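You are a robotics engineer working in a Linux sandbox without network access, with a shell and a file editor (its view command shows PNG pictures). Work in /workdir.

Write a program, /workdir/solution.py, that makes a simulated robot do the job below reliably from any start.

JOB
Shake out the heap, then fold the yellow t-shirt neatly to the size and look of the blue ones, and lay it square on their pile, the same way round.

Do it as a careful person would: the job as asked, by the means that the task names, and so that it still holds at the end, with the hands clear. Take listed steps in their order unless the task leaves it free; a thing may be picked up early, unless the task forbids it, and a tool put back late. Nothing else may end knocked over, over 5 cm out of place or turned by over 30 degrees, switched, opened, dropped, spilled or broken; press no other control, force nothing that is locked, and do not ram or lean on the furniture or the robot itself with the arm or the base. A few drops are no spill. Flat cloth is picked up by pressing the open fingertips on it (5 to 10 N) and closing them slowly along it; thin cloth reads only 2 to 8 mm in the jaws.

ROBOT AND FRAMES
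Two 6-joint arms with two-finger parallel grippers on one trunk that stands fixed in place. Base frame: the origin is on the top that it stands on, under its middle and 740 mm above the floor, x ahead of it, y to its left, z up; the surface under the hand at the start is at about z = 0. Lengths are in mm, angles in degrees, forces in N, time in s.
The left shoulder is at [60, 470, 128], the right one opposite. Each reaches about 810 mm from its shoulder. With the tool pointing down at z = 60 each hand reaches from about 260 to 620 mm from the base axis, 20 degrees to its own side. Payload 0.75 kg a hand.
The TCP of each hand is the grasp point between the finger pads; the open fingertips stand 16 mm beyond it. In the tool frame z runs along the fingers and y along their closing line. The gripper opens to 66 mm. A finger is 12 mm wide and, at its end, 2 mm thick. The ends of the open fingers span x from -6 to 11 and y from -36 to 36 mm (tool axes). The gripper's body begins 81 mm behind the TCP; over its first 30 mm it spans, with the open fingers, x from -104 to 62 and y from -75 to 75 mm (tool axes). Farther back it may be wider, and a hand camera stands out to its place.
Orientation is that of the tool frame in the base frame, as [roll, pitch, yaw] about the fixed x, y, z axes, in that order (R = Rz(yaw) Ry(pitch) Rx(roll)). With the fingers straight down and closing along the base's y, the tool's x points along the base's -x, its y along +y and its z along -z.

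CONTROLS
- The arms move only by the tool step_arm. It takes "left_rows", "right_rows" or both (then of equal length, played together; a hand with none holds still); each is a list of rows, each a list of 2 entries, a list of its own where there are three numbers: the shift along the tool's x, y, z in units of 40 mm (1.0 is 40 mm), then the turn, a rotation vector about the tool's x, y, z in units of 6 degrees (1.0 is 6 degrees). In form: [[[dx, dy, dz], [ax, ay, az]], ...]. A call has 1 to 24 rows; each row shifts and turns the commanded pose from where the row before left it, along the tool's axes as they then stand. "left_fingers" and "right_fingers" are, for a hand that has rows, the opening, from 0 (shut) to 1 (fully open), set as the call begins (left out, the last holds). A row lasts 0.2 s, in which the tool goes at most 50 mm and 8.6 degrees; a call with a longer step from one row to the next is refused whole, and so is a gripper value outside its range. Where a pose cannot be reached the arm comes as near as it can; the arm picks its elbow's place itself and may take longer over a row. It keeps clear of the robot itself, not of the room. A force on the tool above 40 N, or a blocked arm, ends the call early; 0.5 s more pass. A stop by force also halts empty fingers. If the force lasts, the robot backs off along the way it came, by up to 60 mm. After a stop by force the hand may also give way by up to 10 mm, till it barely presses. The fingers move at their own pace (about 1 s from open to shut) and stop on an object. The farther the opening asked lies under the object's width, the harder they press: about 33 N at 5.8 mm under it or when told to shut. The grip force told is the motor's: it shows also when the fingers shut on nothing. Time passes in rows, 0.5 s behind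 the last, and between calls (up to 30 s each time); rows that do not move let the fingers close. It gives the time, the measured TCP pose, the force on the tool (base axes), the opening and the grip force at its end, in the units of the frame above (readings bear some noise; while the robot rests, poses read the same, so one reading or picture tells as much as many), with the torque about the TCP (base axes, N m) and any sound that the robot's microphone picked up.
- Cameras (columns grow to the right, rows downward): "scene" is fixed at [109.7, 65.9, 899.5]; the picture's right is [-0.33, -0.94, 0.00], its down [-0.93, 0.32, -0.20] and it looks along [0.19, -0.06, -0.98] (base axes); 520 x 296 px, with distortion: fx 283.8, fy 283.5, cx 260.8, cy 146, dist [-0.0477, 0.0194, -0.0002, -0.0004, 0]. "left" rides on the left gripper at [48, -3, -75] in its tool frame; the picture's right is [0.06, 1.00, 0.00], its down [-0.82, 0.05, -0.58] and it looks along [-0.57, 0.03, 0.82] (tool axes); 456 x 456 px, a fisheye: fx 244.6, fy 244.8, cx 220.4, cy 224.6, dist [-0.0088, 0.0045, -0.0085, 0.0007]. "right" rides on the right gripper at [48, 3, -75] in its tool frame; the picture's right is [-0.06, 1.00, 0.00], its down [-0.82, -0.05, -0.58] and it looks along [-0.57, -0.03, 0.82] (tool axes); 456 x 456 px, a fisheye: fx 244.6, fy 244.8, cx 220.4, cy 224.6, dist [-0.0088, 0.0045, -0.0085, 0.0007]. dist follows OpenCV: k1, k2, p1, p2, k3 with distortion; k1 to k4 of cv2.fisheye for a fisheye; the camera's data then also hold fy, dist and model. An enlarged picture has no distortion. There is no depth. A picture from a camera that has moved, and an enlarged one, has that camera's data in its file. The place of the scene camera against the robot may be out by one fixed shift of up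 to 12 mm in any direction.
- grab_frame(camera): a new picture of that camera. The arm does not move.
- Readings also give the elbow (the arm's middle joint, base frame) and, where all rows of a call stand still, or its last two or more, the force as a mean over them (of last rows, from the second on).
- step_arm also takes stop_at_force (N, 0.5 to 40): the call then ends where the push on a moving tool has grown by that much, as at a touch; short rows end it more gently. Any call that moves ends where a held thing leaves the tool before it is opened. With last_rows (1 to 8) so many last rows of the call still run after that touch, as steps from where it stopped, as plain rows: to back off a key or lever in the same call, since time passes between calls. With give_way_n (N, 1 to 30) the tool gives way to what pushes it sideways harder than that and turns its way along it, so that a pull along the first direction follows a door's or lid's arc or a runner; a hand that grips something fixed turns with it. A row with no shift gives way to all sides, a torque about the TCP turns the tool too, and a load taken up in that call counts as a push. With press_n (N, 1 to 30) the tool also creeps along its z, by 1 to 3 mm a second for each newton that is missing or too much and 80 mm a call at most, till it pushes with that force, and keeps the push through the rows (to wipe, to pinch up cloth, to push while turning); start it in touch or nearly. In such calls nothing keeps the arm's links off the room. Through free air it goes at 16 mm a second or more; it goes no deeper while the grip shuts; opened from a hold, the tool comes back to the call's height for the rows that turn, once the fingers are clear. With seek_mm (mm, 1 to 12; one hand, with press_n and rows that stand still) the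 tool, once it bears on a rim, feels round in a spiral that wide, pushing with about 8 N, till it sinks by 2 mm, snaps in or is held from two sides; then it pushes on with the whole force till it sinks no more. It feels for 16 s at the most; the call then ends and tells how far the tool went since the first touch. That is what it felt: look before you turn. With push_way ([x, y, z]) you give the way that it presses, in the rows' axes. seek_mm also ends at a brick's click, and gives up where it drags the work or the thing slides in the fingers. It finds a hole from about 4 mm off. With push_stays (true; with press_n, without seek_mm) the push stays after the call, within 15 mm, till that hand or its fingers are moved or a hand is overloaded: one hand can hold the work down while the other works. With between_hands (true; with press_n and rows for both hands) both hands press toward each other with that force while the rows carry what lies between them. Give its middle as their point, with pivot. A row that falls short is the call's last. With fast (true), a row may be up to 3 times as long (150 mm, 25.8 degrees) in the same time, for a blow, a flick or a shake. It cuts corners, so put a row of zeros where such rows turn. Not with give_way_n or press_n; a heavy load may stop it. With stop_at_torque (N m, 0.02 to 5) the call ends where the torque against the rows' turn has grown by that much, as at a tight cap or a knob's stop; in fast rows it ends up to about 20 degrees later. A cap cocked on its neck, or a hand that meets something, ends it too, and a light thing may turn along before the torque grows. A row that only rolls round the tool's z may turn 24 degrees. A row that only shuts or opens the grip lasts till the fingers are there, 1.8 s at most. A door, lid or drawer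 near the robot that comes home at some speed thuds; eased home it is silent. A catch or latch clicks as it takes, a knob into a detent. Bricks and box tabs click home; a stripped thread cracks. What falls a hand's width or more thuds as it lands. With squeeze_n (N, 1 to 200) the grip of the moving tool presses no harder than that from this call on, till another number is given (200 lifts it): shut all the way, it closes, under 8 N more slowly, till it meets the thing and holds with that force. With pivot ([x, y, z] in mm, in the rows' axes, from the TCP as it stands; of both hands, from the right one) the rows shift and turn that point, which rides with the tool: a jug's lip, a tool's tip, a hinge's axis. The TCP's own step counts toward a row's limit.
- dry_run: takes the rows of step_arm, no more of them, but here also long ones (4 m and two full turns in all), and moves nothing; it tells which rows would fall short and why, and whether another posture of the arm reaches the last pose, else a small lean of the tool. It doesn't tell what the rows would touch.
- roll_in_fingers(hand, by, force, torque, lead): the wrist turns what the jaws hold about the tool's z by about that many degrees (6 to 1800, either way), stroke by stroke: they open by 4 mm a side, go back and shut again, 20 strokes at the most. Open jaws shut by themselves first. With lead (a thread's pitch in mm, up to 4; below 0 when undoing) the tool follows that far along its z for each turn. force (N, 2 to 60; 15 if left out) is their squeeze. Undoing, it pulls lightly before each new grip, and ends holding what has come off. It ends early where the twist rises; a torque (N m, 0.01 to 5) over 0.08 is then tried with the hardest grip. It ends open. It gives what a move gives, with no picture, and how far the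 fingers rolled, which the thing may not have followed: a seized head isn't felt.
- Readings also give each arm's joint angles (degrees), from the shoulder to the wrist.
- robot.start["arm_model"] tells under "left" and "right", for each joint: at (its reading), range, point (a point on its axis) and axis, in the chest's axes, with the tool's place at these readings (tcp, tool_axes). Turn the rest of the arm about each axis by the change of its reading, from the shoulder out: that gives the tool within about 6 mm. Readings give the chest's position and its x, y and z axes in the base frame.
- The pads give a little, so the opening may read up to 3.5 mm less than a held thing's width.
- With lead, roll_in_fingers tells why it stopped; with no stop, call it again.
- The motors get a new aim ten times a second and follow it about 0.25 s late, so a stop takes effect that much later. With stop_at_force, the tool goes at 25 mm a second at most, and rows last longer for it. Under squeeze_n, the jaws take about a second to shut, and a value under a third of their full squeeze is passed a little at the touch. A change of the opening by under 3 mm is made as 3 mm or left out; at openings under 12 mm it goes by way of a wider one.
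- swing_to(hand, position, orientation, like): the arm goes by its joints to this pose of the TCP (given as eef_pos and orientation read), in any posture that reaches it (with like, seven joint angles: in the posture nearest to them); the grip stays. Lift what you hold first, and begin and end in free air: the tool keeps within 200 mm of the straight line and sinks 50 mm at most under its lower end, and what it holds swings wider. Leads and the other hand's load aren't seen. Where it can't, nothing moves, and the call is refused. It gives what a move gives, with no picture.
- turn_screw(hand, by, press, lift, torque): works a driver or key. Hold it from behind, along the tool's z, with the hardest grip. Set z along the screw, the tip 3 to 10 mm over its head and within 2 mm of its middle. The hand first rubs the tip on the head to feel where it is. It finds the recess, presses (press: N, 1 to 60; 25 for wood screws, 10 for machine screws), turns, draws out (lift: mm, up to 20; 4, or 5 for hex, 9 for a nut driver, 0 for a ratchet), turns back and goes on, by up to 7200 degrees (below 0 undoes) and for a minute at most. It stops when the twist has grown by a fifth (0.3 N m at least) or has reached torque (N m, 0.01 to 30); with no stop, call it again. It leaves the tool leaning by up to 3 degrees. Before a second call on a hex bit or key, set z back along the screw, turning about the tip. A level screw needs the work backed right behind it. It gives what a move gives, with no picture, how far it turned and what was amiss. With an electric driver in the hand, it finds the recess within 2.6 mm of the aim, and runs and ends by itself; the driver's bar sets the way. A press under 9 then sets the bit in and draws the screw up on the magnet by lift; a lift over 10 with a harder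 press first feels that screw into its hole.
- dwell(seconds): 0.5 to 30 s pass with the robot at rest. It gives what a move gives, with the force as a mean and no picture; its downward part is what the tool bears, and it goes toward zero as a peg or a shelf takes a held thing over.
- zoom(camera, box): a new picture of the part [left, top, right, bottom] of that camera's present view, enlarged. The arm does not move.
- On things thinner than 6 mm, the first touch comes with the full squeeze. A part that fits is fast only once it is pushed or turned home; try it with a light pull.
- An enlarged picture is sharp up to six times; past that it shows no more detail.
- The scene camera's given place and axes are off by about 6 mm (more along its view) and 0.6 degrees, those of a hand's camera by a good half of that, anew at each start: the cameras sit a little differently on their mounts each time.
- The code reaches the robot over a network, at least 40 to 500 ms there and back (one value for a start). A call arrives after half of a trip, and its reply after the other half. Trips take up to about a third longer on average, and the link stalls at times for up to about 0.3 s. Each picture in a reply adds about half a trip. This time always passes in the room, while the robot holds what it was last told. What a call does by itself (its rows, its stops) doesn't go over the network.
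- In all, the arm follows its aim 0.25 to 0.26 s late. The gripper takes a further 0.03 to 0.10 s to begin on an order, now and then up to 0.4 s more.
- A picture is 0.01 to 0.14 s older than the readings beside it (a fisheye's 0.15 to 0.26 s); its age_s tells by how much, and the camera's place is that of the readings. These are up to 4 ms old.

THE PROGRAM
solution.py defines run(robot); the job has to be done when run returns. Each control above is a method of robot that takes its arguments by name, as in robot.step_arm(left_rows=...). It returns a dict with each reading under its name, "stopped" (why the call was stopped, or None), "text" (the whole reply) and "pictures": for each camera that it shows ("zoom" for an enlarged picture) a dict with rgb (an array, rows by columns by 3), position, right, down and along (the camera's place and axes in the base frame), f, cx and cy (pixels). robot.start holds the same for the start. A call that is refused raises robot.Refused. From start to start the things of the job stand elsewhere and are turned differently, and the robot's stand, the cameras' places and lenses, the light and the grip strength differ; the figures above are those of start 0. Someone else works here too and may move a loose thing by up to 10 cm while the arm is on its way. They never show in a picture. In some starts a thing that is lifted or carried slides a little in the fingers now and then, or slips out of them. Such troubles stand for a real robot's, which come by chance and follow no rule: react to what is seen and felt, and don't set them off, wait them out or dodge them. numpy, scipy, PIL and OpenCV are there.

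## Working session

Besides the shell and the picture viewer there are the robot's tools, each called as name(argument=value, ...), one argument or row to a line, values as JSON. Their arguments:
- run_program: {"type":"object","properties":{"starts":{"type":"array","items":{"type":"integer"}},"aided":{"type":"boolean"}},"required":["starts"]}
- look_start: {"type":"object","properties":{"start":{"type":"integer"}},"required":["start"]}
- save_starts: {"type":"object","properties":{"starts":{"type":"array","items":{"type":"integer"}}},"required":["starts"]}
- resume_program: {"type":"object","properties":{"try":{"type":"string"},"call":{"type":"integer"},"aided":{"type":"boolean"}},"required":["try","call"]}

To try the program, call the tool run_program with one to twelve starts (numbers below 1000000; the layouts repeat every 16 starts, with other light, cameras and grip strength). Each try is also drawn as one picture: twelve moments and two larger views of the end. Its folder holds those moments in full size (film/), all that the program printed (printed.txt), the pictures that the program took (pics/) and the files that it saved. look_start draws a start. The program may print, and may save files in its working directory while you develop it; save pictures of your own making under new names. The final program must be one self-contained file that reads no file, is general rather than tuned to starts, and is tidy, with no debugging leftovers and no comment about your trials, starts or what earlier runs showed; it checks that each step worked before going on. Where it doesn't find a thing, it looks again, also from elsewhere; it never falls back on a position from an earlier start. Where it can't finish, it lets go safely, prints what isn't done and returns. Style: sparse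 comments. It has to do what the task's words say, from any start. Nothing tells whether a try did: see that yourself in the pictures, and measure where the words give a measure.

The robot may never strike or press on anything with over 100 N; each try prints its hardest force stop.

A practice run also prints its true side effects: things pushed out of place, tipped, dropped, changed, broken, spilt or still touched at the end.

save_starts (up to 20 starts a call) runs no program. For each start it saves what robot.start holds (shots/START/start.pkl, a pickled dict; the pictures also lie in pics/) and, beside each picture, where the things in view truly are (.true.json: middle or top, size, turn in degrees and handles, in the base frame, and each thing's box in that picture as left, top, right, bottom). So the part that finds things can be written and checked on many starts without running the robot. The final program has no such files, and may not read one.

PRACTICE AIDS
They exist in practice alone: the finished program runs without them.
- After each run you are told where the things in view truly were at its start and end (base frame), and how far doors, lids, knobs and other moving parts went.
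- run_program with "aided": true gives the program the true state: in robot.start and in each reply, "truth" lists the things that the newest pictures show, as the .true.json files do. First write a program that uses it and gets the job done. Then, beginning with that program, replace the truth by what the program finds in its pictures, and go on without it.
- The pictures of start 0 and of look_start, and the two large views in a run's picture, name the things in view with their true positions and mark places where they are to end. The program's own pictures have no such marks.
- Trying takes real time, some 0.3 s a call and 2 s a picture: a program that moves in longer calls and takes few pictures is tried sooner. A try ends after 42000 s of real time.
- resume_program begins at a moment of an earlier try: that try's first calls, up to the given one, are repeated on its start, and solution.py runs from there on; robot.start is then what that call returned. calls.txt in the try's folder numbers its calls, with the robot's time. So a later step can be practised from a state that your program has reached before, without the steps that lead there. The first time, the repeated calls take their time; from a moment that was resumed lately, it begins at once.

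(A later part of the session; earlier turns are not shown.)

View /workdir/tmp/m.png

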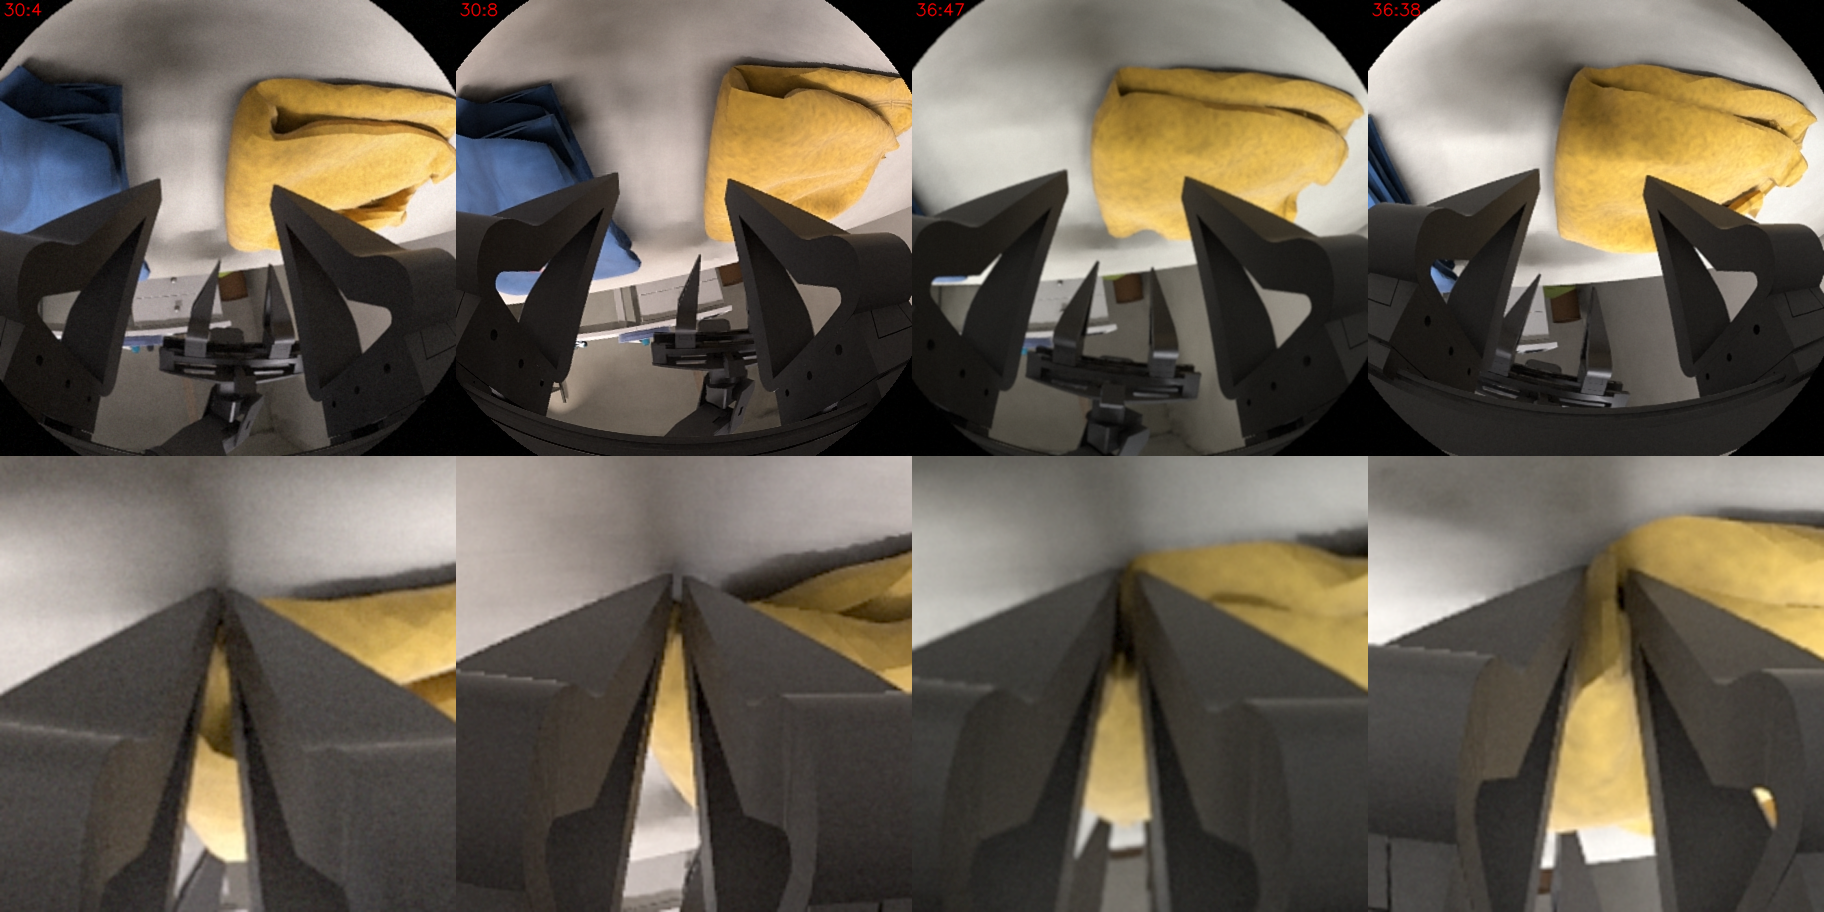

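```bash
cd /workdir; grep -n -B12 -A6 "SETBACK stopped" runs/036_start44/log.txt | cut -c1-170; echo; grep -n -B6 -A5 "SETBACK right hand out" runs/036_start47/log.txt | cut -c1-170; echo; grep -n -B32 -A25 "SETBACK right hand out" runs/036_start40/log.txt | grep -v truth | cut -c1-170
```

```text
127-<v30> pile [ 338. -398.] -7 0.904 1.0 [([334.0, -379.0, 31.0], -16.0), ([324.0, -376.0, 10.0], -16.0)]
128-push 180 24 -5
129-  [121 t=236.3 +1] 7r  R[ 511 -456  106] F[-11  -2  -2] w65.9 g0.0 
130-  [123 t=238.7 +1] 7r  R[ 513 -454   20] F[ 0 -1  7] w65.9 g0.1 
131-  [124 t=240.5 +10] 6r  R[ 435 -449   20] F[13  1  6] w65.9 g0.2 
132-  [125 t=242.0 +17] 4r  R[ 457 -459  137] F[ 0  0 -2] w65.9 g0.1 
133-  [126 t=244.0 +1] 7r  R[ 274 -507  222] F[3 0 2] w65.9 g0.0 
134-<v31> pile [ 325. -396.] -8 0.905 1.0 [([321.0, -377.0, 31.0], -17.0), ([312.0, -375.0, 10.0], -17.0)]
135-push 90 24 -5
136-  [128 t=248.4 +3] 17r  R[ 275 -556  110] F[0 0 2] w65.9 g0.1 
137-  [130 t=250.8 +1] 7r  R[ 275 -556   19] F[0 0 4] w65.9 g0.0 
138-  [131 t=252.3 +1] 6r  R[ 282 -533   20] F[4 3 6] w65.5 g0.0 stopped in row 4 (right hand): the force on the tool passed its limit at 49 N (the readings are from afte
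139:SETBACK stopped in row 4 (right hand): the force on the tool passed its limit at 49 N (the readings are from after the stop); the commanded pose is now the measured o
140-  [132 t=253.8 +1] 2r  L[258 502 185] F[ 0 -1  1] w39.6 g0.0 R[ 274 -553   19] F[-2  3  0] w40.0 g0.0 
141-  [133 t=257.8 +2] 17r  R[ 266 -530  222] F[ 0 -1 -3] w40.0 g0.1 
142-<v32> pile [ 324. -396.] -7 0.905 1.0 [([321.0, -377.0, 31.0], -17.0), ([312.0, -375.0, 10.0], -17.0)]
143-push 90 24 -5
144-  [135 t=262.0 +2] 16r  R[ 273 -584  118] F[ 1 -1  2] w65.9 g0.0 
145-  [137 t=264.2 +1] 7r  R[ 275 -586   27] F[2 0 3] w65.9 g0.1 

177-  [169 t=279.2 +20] 4r  R[ 250 -497  227] F[3 0 3] w66.0 g0.0 
178-<v45> pile [ 255. -312.] 6 0.91 0.79 [([237.0, -309.0, 31.0], 4.0), ([229.0, -318.0, 10.0], 0.0)]
179-push 90 12 -3
180-  [171 t=283.1 +53] 15r  R[ 238 -469  116] F[0 0 2] w66.0 g0.1 
181-  [173 t=285.3 +29] 7r  R[ 259 -469   26] F[ 1 -1  3] w66.0 g0.0 
182-  [174 t=287.1 +26] 6r  R[ 243 -397   23] F[ 4 -3  0] w66.0 g0.1 
183:SETBACK right hand out of reach, approached as far as the arm can
184-  [175 t=288.9 +11] 2r  L[245 498 186] F[-1  0  0] w39.5 g0.0 R[ 242 -396   23] F[3 0 2] w40.0 g0.2 
185-  [176 t=292.5 +14] 15r  R[ 250 -494  222] F[-3  1 -3] w39.8 g0.1 
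186-<v46> pile [ 242. -283.] 5 0.891 0.53 [([226.0, -279.0, 31.0], 6.0), ([216.0, -290.0, 10.0], 2.0)]
187-  [178 t=294.5 +1] 6r  R[ 350 -377  311] F[-6 -1 -4] w39.8 g0.1 
188-  [180 t=296.1 +1] 4r  R[ 253 -494  226] F[3 0 2] w39.8 g0.1 

110-<v26> sight right [221. -97.] [7.67502054 6.41046486] 0.993 [5.9 2.  5.4]
111-  [100 t=205.8 +5] 3r  R[ 219 -103   36] F[1 2 3] w53.1 g0.0 
112-  [101 t=207.4 +19] 4r P R[ 220 -102   26] F[0 0 6] w53.4 g0.3 
113-  [102 t=208.8 +20] 3r P R[ 220 -102   26] F[-2 -3 11] w53.4 g1.2 
114-  [103 t=211.1 +42] 5r P R[221 -82  25] F[-2 -6  2] w7.5 g1.7 
115-  [104 t=212.5 +32] 2r  R[221 -82  25] F[-2 -5  3] w4.8 g32.9 
116-  [105 t=214.6 +39] 7r  R[ 270 -130  180] F[ 0  0 -4] w4.8 g32.7 
117-<v27> dragged [228. 180.] -81
118-  [107 t=218.6 +68] 13r  R[225 171  38] F[ -3 -10   1] w4.8 g32.9 
119-  [108 t=224.5 +97] 2r  R[223 173  38] F[ -4 -15   0] w26.7 g0.0 
120-  [109 t=226.1 +24] 4r  R[218 207  67] F[ 4 17  1] w27.0 g0.0 
121-  [110 t=231.3 +4] 22r  R[ 264 -498  224] F[-4  1 -4] w27.0 g0.0 
122-<v28> half 223 [174, 157] 2.8 -79
124-<v29> pile [ 264. -298.] 33 0.961 1.0 [([268.0, -294.0, 31.0], 33.0), ([263.0, -299.0, 10.0], 30.0)]
125-push 90 162 -36
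126-  [113 t=235.4 +2] 12r  R[ 325 -447  116] F[2 0 2] w66.0 g0.1 
127-  [115 t=238.0 +1] 7r  R[ 326 -446   24] F[ 2 -1  3] w66.0 g0.1 
128-  [116 t=241.8 +5] 15r  R[ 189 -242   25] F[-1 -5  4] w66.0 g0.1 
129-  [117 t=243.3 +1] 4r  R[ 181 -277  149] F[ 0  0 -5] w66.0 g0.1 
130-  [118 t=247.4 +2] 16r  R[ 263 -499  223] F[-4  2 -3] w66.0 g0.0 
131-<v30> pile [ 219. -130.] 0 0.966 1.0 [([228.0, -131.0, 31.0], 0.0), ([218.0, -132.0, 10.0], -3.0)]
132-push 270 54 -12
133-  [120 t=251.7 +2] 13r  R[241  26 118] F[-3 -6  0] w66.0 g0.0 
134-  [122 t=254.3 +15] 7r  R[241  28  32] F[ -4 -14   6] w65.7 g0.1 
135-  [123 t=256.7 +53] 8r  R[254 -83  28] F[2 9 8] w65.7 g0.0 
136-  [124 t=258.3 +34] 4r  R[268 -60 146] F[-1  0 -3] w66.0 g0.0 
137-  [125 t=261.1 +2] 10r  R[ 265 -502  224] F[-3  1 -4] w66.0 g0.0 
138-<v31> pile [ 228. -197.] -1 0.968 1.0 [([236.0, -195.0, 31.0], -2.0), ([226.0, -197.0, 10.0], -5.0)]
139-push 90 36 -8
140-  [127 t=265.6 +3] 16r  R[ 196 -358  118] F[2 1 3] w66.0 g0.0 
141-  [129 t=267.8 +1] 7r  R[ 208 -348   55] F[ 2 -1  6] w65.7 g0.1 
142:SETBACK right hand out of reach, approached as far as the arm can
143-  [130 t=269.4 +1] 2r  L[275 492 188] F[-3  1 -4] w40.2 g0.0 R[ 207 -348   54] F[ 1 -1  2] w39.9 g0.0 
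144-  [131 t=273.4 +3] 16r  R[ 266 -501  224] F[-4  1 -4] w39.9 g0.1 
145-<v32> pile [ 228. -198.] -2 0.969 1.0 [([236.0, -195.0, 31.0], -2.0), ([226.0, -197.0, 10.0], -5.0)]
146-<v33> half 220 [174, 154] 1.5 -89
148-  [134 t=278.4 +10] 16r  L[231 -98  51] F[-3 14  0] w45.9 g0.0 R[ 345 -103   63] F[2 1 7] w45.6 g0.0 
149-<v34> sight left [212. -95.] [  9.96064433 -17.34317055] 0.989 [ 7.1 -9.1  3.4]
150-<v35> sight right [323. -99.] [-11.78329294  -6.41513892] 0.992 [-1.7 -4.4  5.4]
151-  [138 t=281.3 +18] 4r  L[224 -91  50] F[ 2 11 15] w45.3 g0.1 R[345 -98  59] F[ 0 -5 35] w45.9 g0.8 
152-  [139 t=282.9 +20] 4r P L[224 -92  49] F[ 4  7 10] w46.5 g1.1 R[345 -99  60] F[-8 -5 14] w45.6 g0.0 
153-  [140 t=284.7 +22] 5r P L[194 -68  17] F[  1 -14  -2] w6.9 g0.1 R[352 -84  48] F[-5 -5  1] w6.9 g0.1 
154-  [141 t=290.6 +93] 2r  L[194 -68  16] F[  0 -14   0] w0.0 g13.3 R[353 -84  48] F[-3 -4  2] w0.0 g13.4 
155-SETBACK the left hand has not got all the cloth
156-  [142 t=296.6 +87] 2r  L[195 -67  16] F[ 0 -8  0] w39.9 g0.1 R[354 -83  47] F[1 0 1] w39.9 g0.1 
157-  [143 t=300.4 +15] 15r  L[261 512 181] F[-3 -1 -3] w39.9 g0.0 R[ 281 -496  226] F[5 0 3] w39.9 g0.2 
158-<v36> half 222 [176, 156] 2.1 -90
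160-<v37> pile [ 239. -210.] 6 0.97 1.0 [([248.0, -208.0, 31.0], 6.0), ([235.0, -216.0, 10.0], 2.0)]
161-push 270 24 -5
162-  [146 t=304.6 +2] 11r  R[261 -42 116] F[ -4 -13  -3] w66.0 g0.1 
163-  [148 t=307.2 +16] 7r  R[262 -39  32] F[1 2 4] w66.0 g0.1 
164-  [149 t=309.2 +53] 6r  R[ 275 -121   27] F[ 2 10  7] w66.0 g0.0 
165-  [150 t=310.7 +31] 4r  R[278 -96 146] F[ 0 -1 -4] w66.0 g0.1 
166-  [151 t=313.3 +2] 9r  R[ 273 -496  223] F[ 1  0 -4] w66.0 g0.2 
167-<v38> pile [ 236. -262.] -2 0.966 1.0 [([243.0, -259.0, 31.0], -2.0), ([233.0, -258.0, 10.0], -6.0)]
```

```bash
cd /workdir; python3 dev/vs.py 36 40 'v(2[2578]|29|3[0-7])' 300
```

```text
(906, 1852, 3)
```

View /workdir/tmp/m.png

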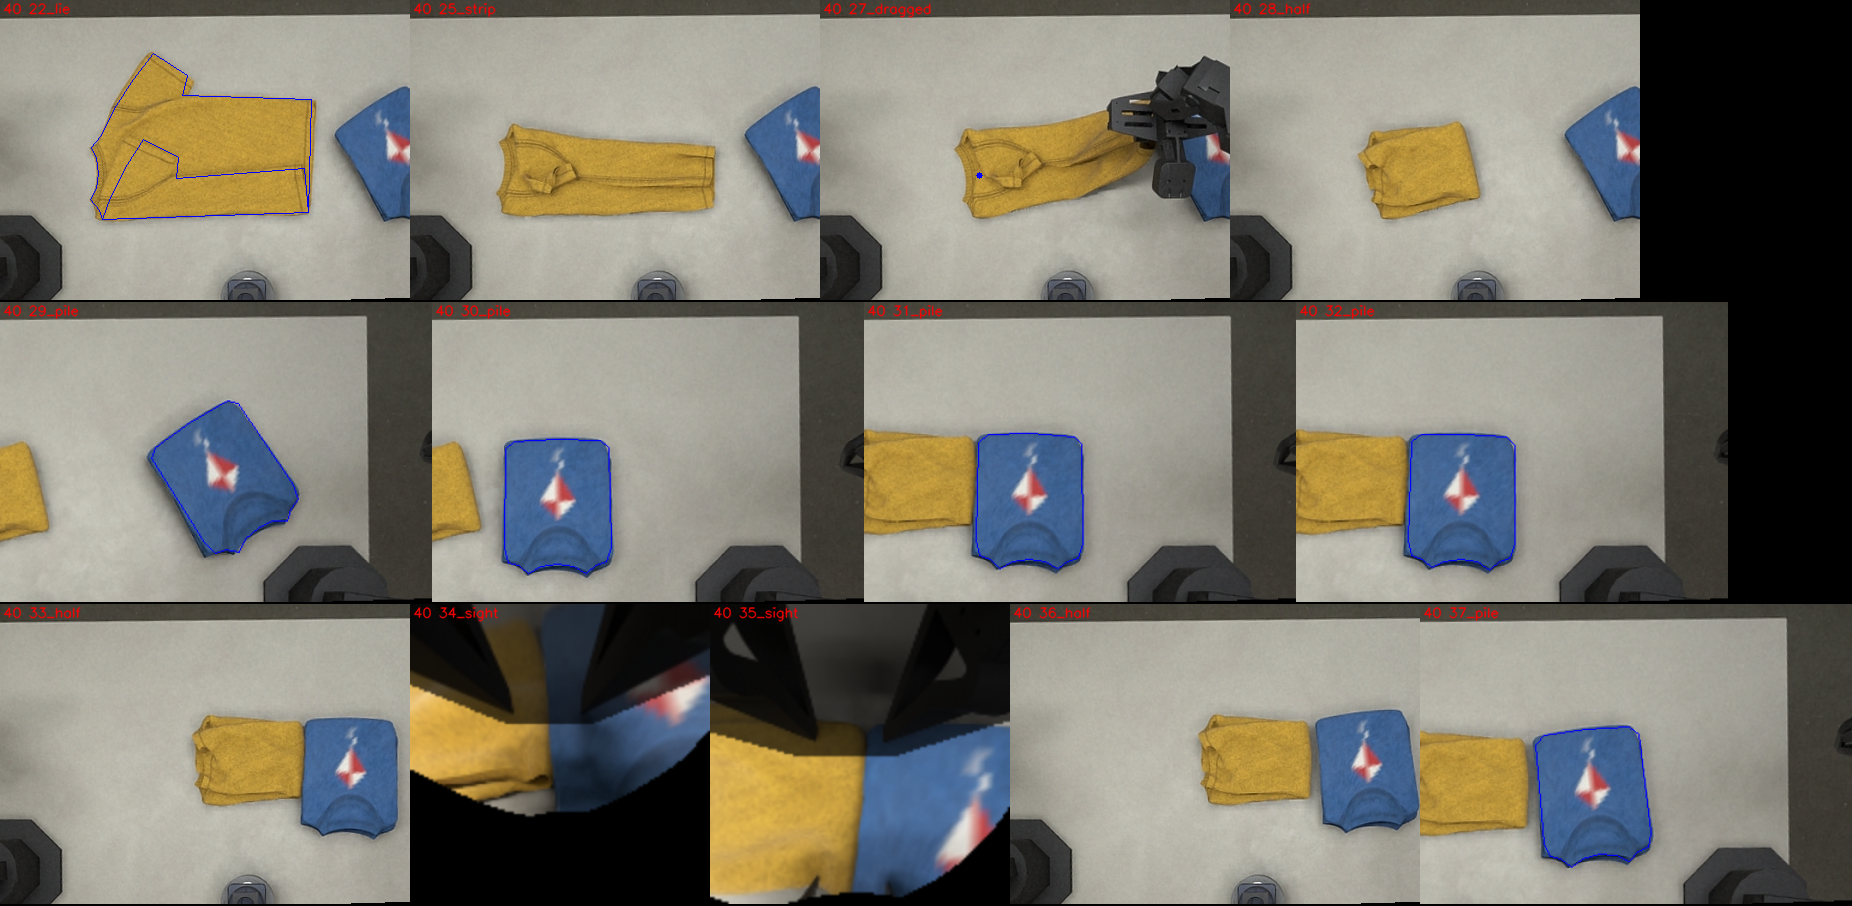

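```bash
cd /workdir; cat dev/mock.py; cat dev/flaw.py
```

```text
import sys,pickle,json,numpy as np,importlib.util,os,time
from scipy.spatial.transform import Rotation as Rot
src=open('/workdir/dev/lib0.py').read().split('class Rig')[0]; exec(src)
class Mock:
    class Refused(Exception): pass
    def __init__(s,n=0):
        s.start=pickle.load(open(f'/workdir/shots/{n}/start.pkl','rb')); s.r={k:v for k,v in s.start.items() if k!='pictures'}
        s.truth=json.load(open(f'/workdir/shots/{n}/pics/000_scene.true.json'))['things']; s.start['truth']=s.truth; s.r['truth']=s.truth
        s.c={h:(np.array(s.r[h+'_eef_pos'],float),Rot.from_euler('xyz',s.r[h+'_orientation'],degrees=True)) for h in HANDS}; s.t=0; s.n=0
    def step_arm(s,**k):
        s.n+=1; assert s.n<900
        L={len(k[h+'_rows']) for h in HANDS if h+'_rows' in k}; assert len(L)==1 and 1<=min(L)<=24,L
        s.t+=0.7+0.2*min(L); m=3 if k.get('fast') else 1
        for h in HANDS:
            p,R=s.c[h]
            for i,(d,a) in enumerate(k.get(h+'_rows',[])):
                assert np.linalg.norm(d)*40<=50*m and np.linalg.norm(a)*6<=8.6*m,(d,a)
                p=p+R.apply(d)*40; R=R*Rot.from_rotvec(np.array(a)*6,degrees=True); q=joints(h,p,R.as_matrix())
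                if not(170<q['D']<600 and q['q2']<68 and -100<q['q6']<122 and abs(q['q7'])<172): print('MOCK unreachable',s.n,h,i,p.round(),{a:round(b) for a,b in q.items()})
            if 'press_n' in k and h+'_rows' in k and p[2]<45: p=np.array([p[0],p[1],16.])
            s.c[h]=(p,R); s.r[h+'_eef_pos']=p.tolist(); s.r[h+'_orientation']=R.as_euler('xyz',degrees=True).tolist()
            s.r[h+'_force']=[0,0,11 if 'press_n' in k else 0]
            if h+'_fingers' in k: s.r[h+'_grip_width']=max(3.5,66*k[h+'_fingers'])
        s.r['time_s']=round(s.t,1)
        return dict(s.r,stopped=None,text='')
    def dwell(s,seconds): return dict(s.r,stopped=None,text='')
    def grab_frame(s,camera):
        if camera=='scene' and os.environ.get('SCENE'):
            run,k=os.environ['SCENE'].split(':'); r=[r for r in pickle.load(open(run+'/rec.pkl','rb')) if r['n']==int(k)][0]; return dict(pictures={camera:r['pic']},truth=r['truth'],stopped=None)
        return dict(pictures={camera:s.start['pictures'][camera]},truth=s.truth,stopped=None)
    def zoom(s,camera,box):
        if SEQ:
            import glob
            run,st,v=(SEQ.pop(0) if len(SEQ)>1 else SEQ[0]).split(':'); R=pickle.load(open(glob.glob('/workdir/runs/%03d_start%s'%(int(run),st))[0]+'/rec.pkl','rb'))
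            r=[r for r in R if r['v']==int(v)-1 and r['name']=='zoom'][-1]; return dict(pictures={'zoom':r['pic']},truth=r['truth'],stopped=None)
        return dict(pictures={'zoom':s.start['pictures'][camera]},truth=s.truth,stopped=None)
SEQ=sys.argv[2:]
if __name__=='__main__':
    n=int(sys.argv[1]) if len(sys.argv)>1 else 0
    d=f'/workdir/tmp/mock_start{n}'; os.makedirs(d,exist_ok=True); os.chdir(d); open('log.txt','w')
    sp=importlib.util.spec_from_file_location('sol','/workdir/solution.py'); M=importlib.util.module_from_spec(sp); sp.loader.exec_module(M)
    M.register=lambda *a:(np.zeros(2),1.0)
    if hasattr(M,'Stacker'):
        T=[t for t in json.load(open(f'/workdir/shots/{n}/pics/000_scene.true.json'))['things'] if 'blue' in t['name']]; T=max(T,key=lambda t:t['centre'][2]); P=[M.Pile(*T['centre'][:2],T['yaw']-90)]
        def fp(s,covered=False): s.pile=P[0]; return P[0]
        pp=M.Stacker.push_pile
        def push(s,pile,*a): pp(s,pile,*a); P[0]=pile.pushed(*a)
        M.Stacker.find_pile=fp; M.Stacker.push_pile=push; M.Stacker.check_pile=lambda *a:0
    r=Mock(n); t=time.time(); M.run(r); print('mock done',r.n,'calls',round(r.t),'s; cpu',round(time.time()-t,1))
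import sys,pickle,glob,re,os,numpy as np
os.makedirs('/workdir/tmp/mock_start0',exist_ok=True); os.chdir('/workdir/tmp/mock_start0')
for f in sorted(glob.glob('/workdir/src/[a-h]_*.py')): exec(open(f).read())
print('edges size square askew bulge collar front')
for run in sys.argv[1:]:
  for d in sorted(glob.glob('/workdir/runs/%03d_*'%int(run)),key=lambda d:int(d.split('start')[-1])):
    R=None
    for l in open(d+'/log.txt'):
        m=re.match(r'<v(\d+)> pile \[ *(-?\d+)\. +(-?\d+)\.\] (-?\d+)',l)
        if m: pile=Pile(*map(float,m.groups()[1:]))
        m=re.match(r'<v(\d+)> laid',l)
        if m:
            R=R or pickle.load(open(d+'/rec.pkl','rb')); r=[x for x in R if x['v']==int(m.group(1))-1][-1]; V=TopView(r['pic'],PILE_AREA,PACKET_TOP); c=V.yellow()
            try: f=flaws(V.places[c],V.places[V.red()&c],pile)
            except Setback as e: print(d[-12:],e); continue
            loc=pile.locate(V.places[c]); o=''
            if r['truth']:
                Y=[t for t in r['truth'] if 'yellow' in t['name']][0]; B=sorted([t for t in r['truth'] if 'blue' in t['name']],key=lambda t:-t['centre'][2])
                if B:
                    P=Pile(*B[0]['centre'][:2],B[0]['yaw']-90); C=P.locate(np.array(Y['corners'])[:,:2]); C=C[np.argsort((np.degrees(np.arctan2(C[:,1],C[:,0])))%360)]
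                    o=f"neck {P.locate(Y['neck'][:2]).round().astype(int)} {C.round().astype(int).tolist()} top {Y['top_z']}"
            print(run,d.split('start')[-1].rjust(3),'v'+m.group(1),' '.join(f'{v:.2f}' for v in f.values()),'BAD' if max(f.values())>1 else 'ok ',loc.min(0).round().astype(int),loc.max(0).round().astype(int),pile.locate(V.places[V.red()&c].mean(0)).round(),o)
```

```bash
cd /workdir; python3 dev/vs.py 36 33,35,38,47 'v(02|03|21|23|25|39|43|60)_pile' 280
```

```text
(1128, 1612, 3)
```

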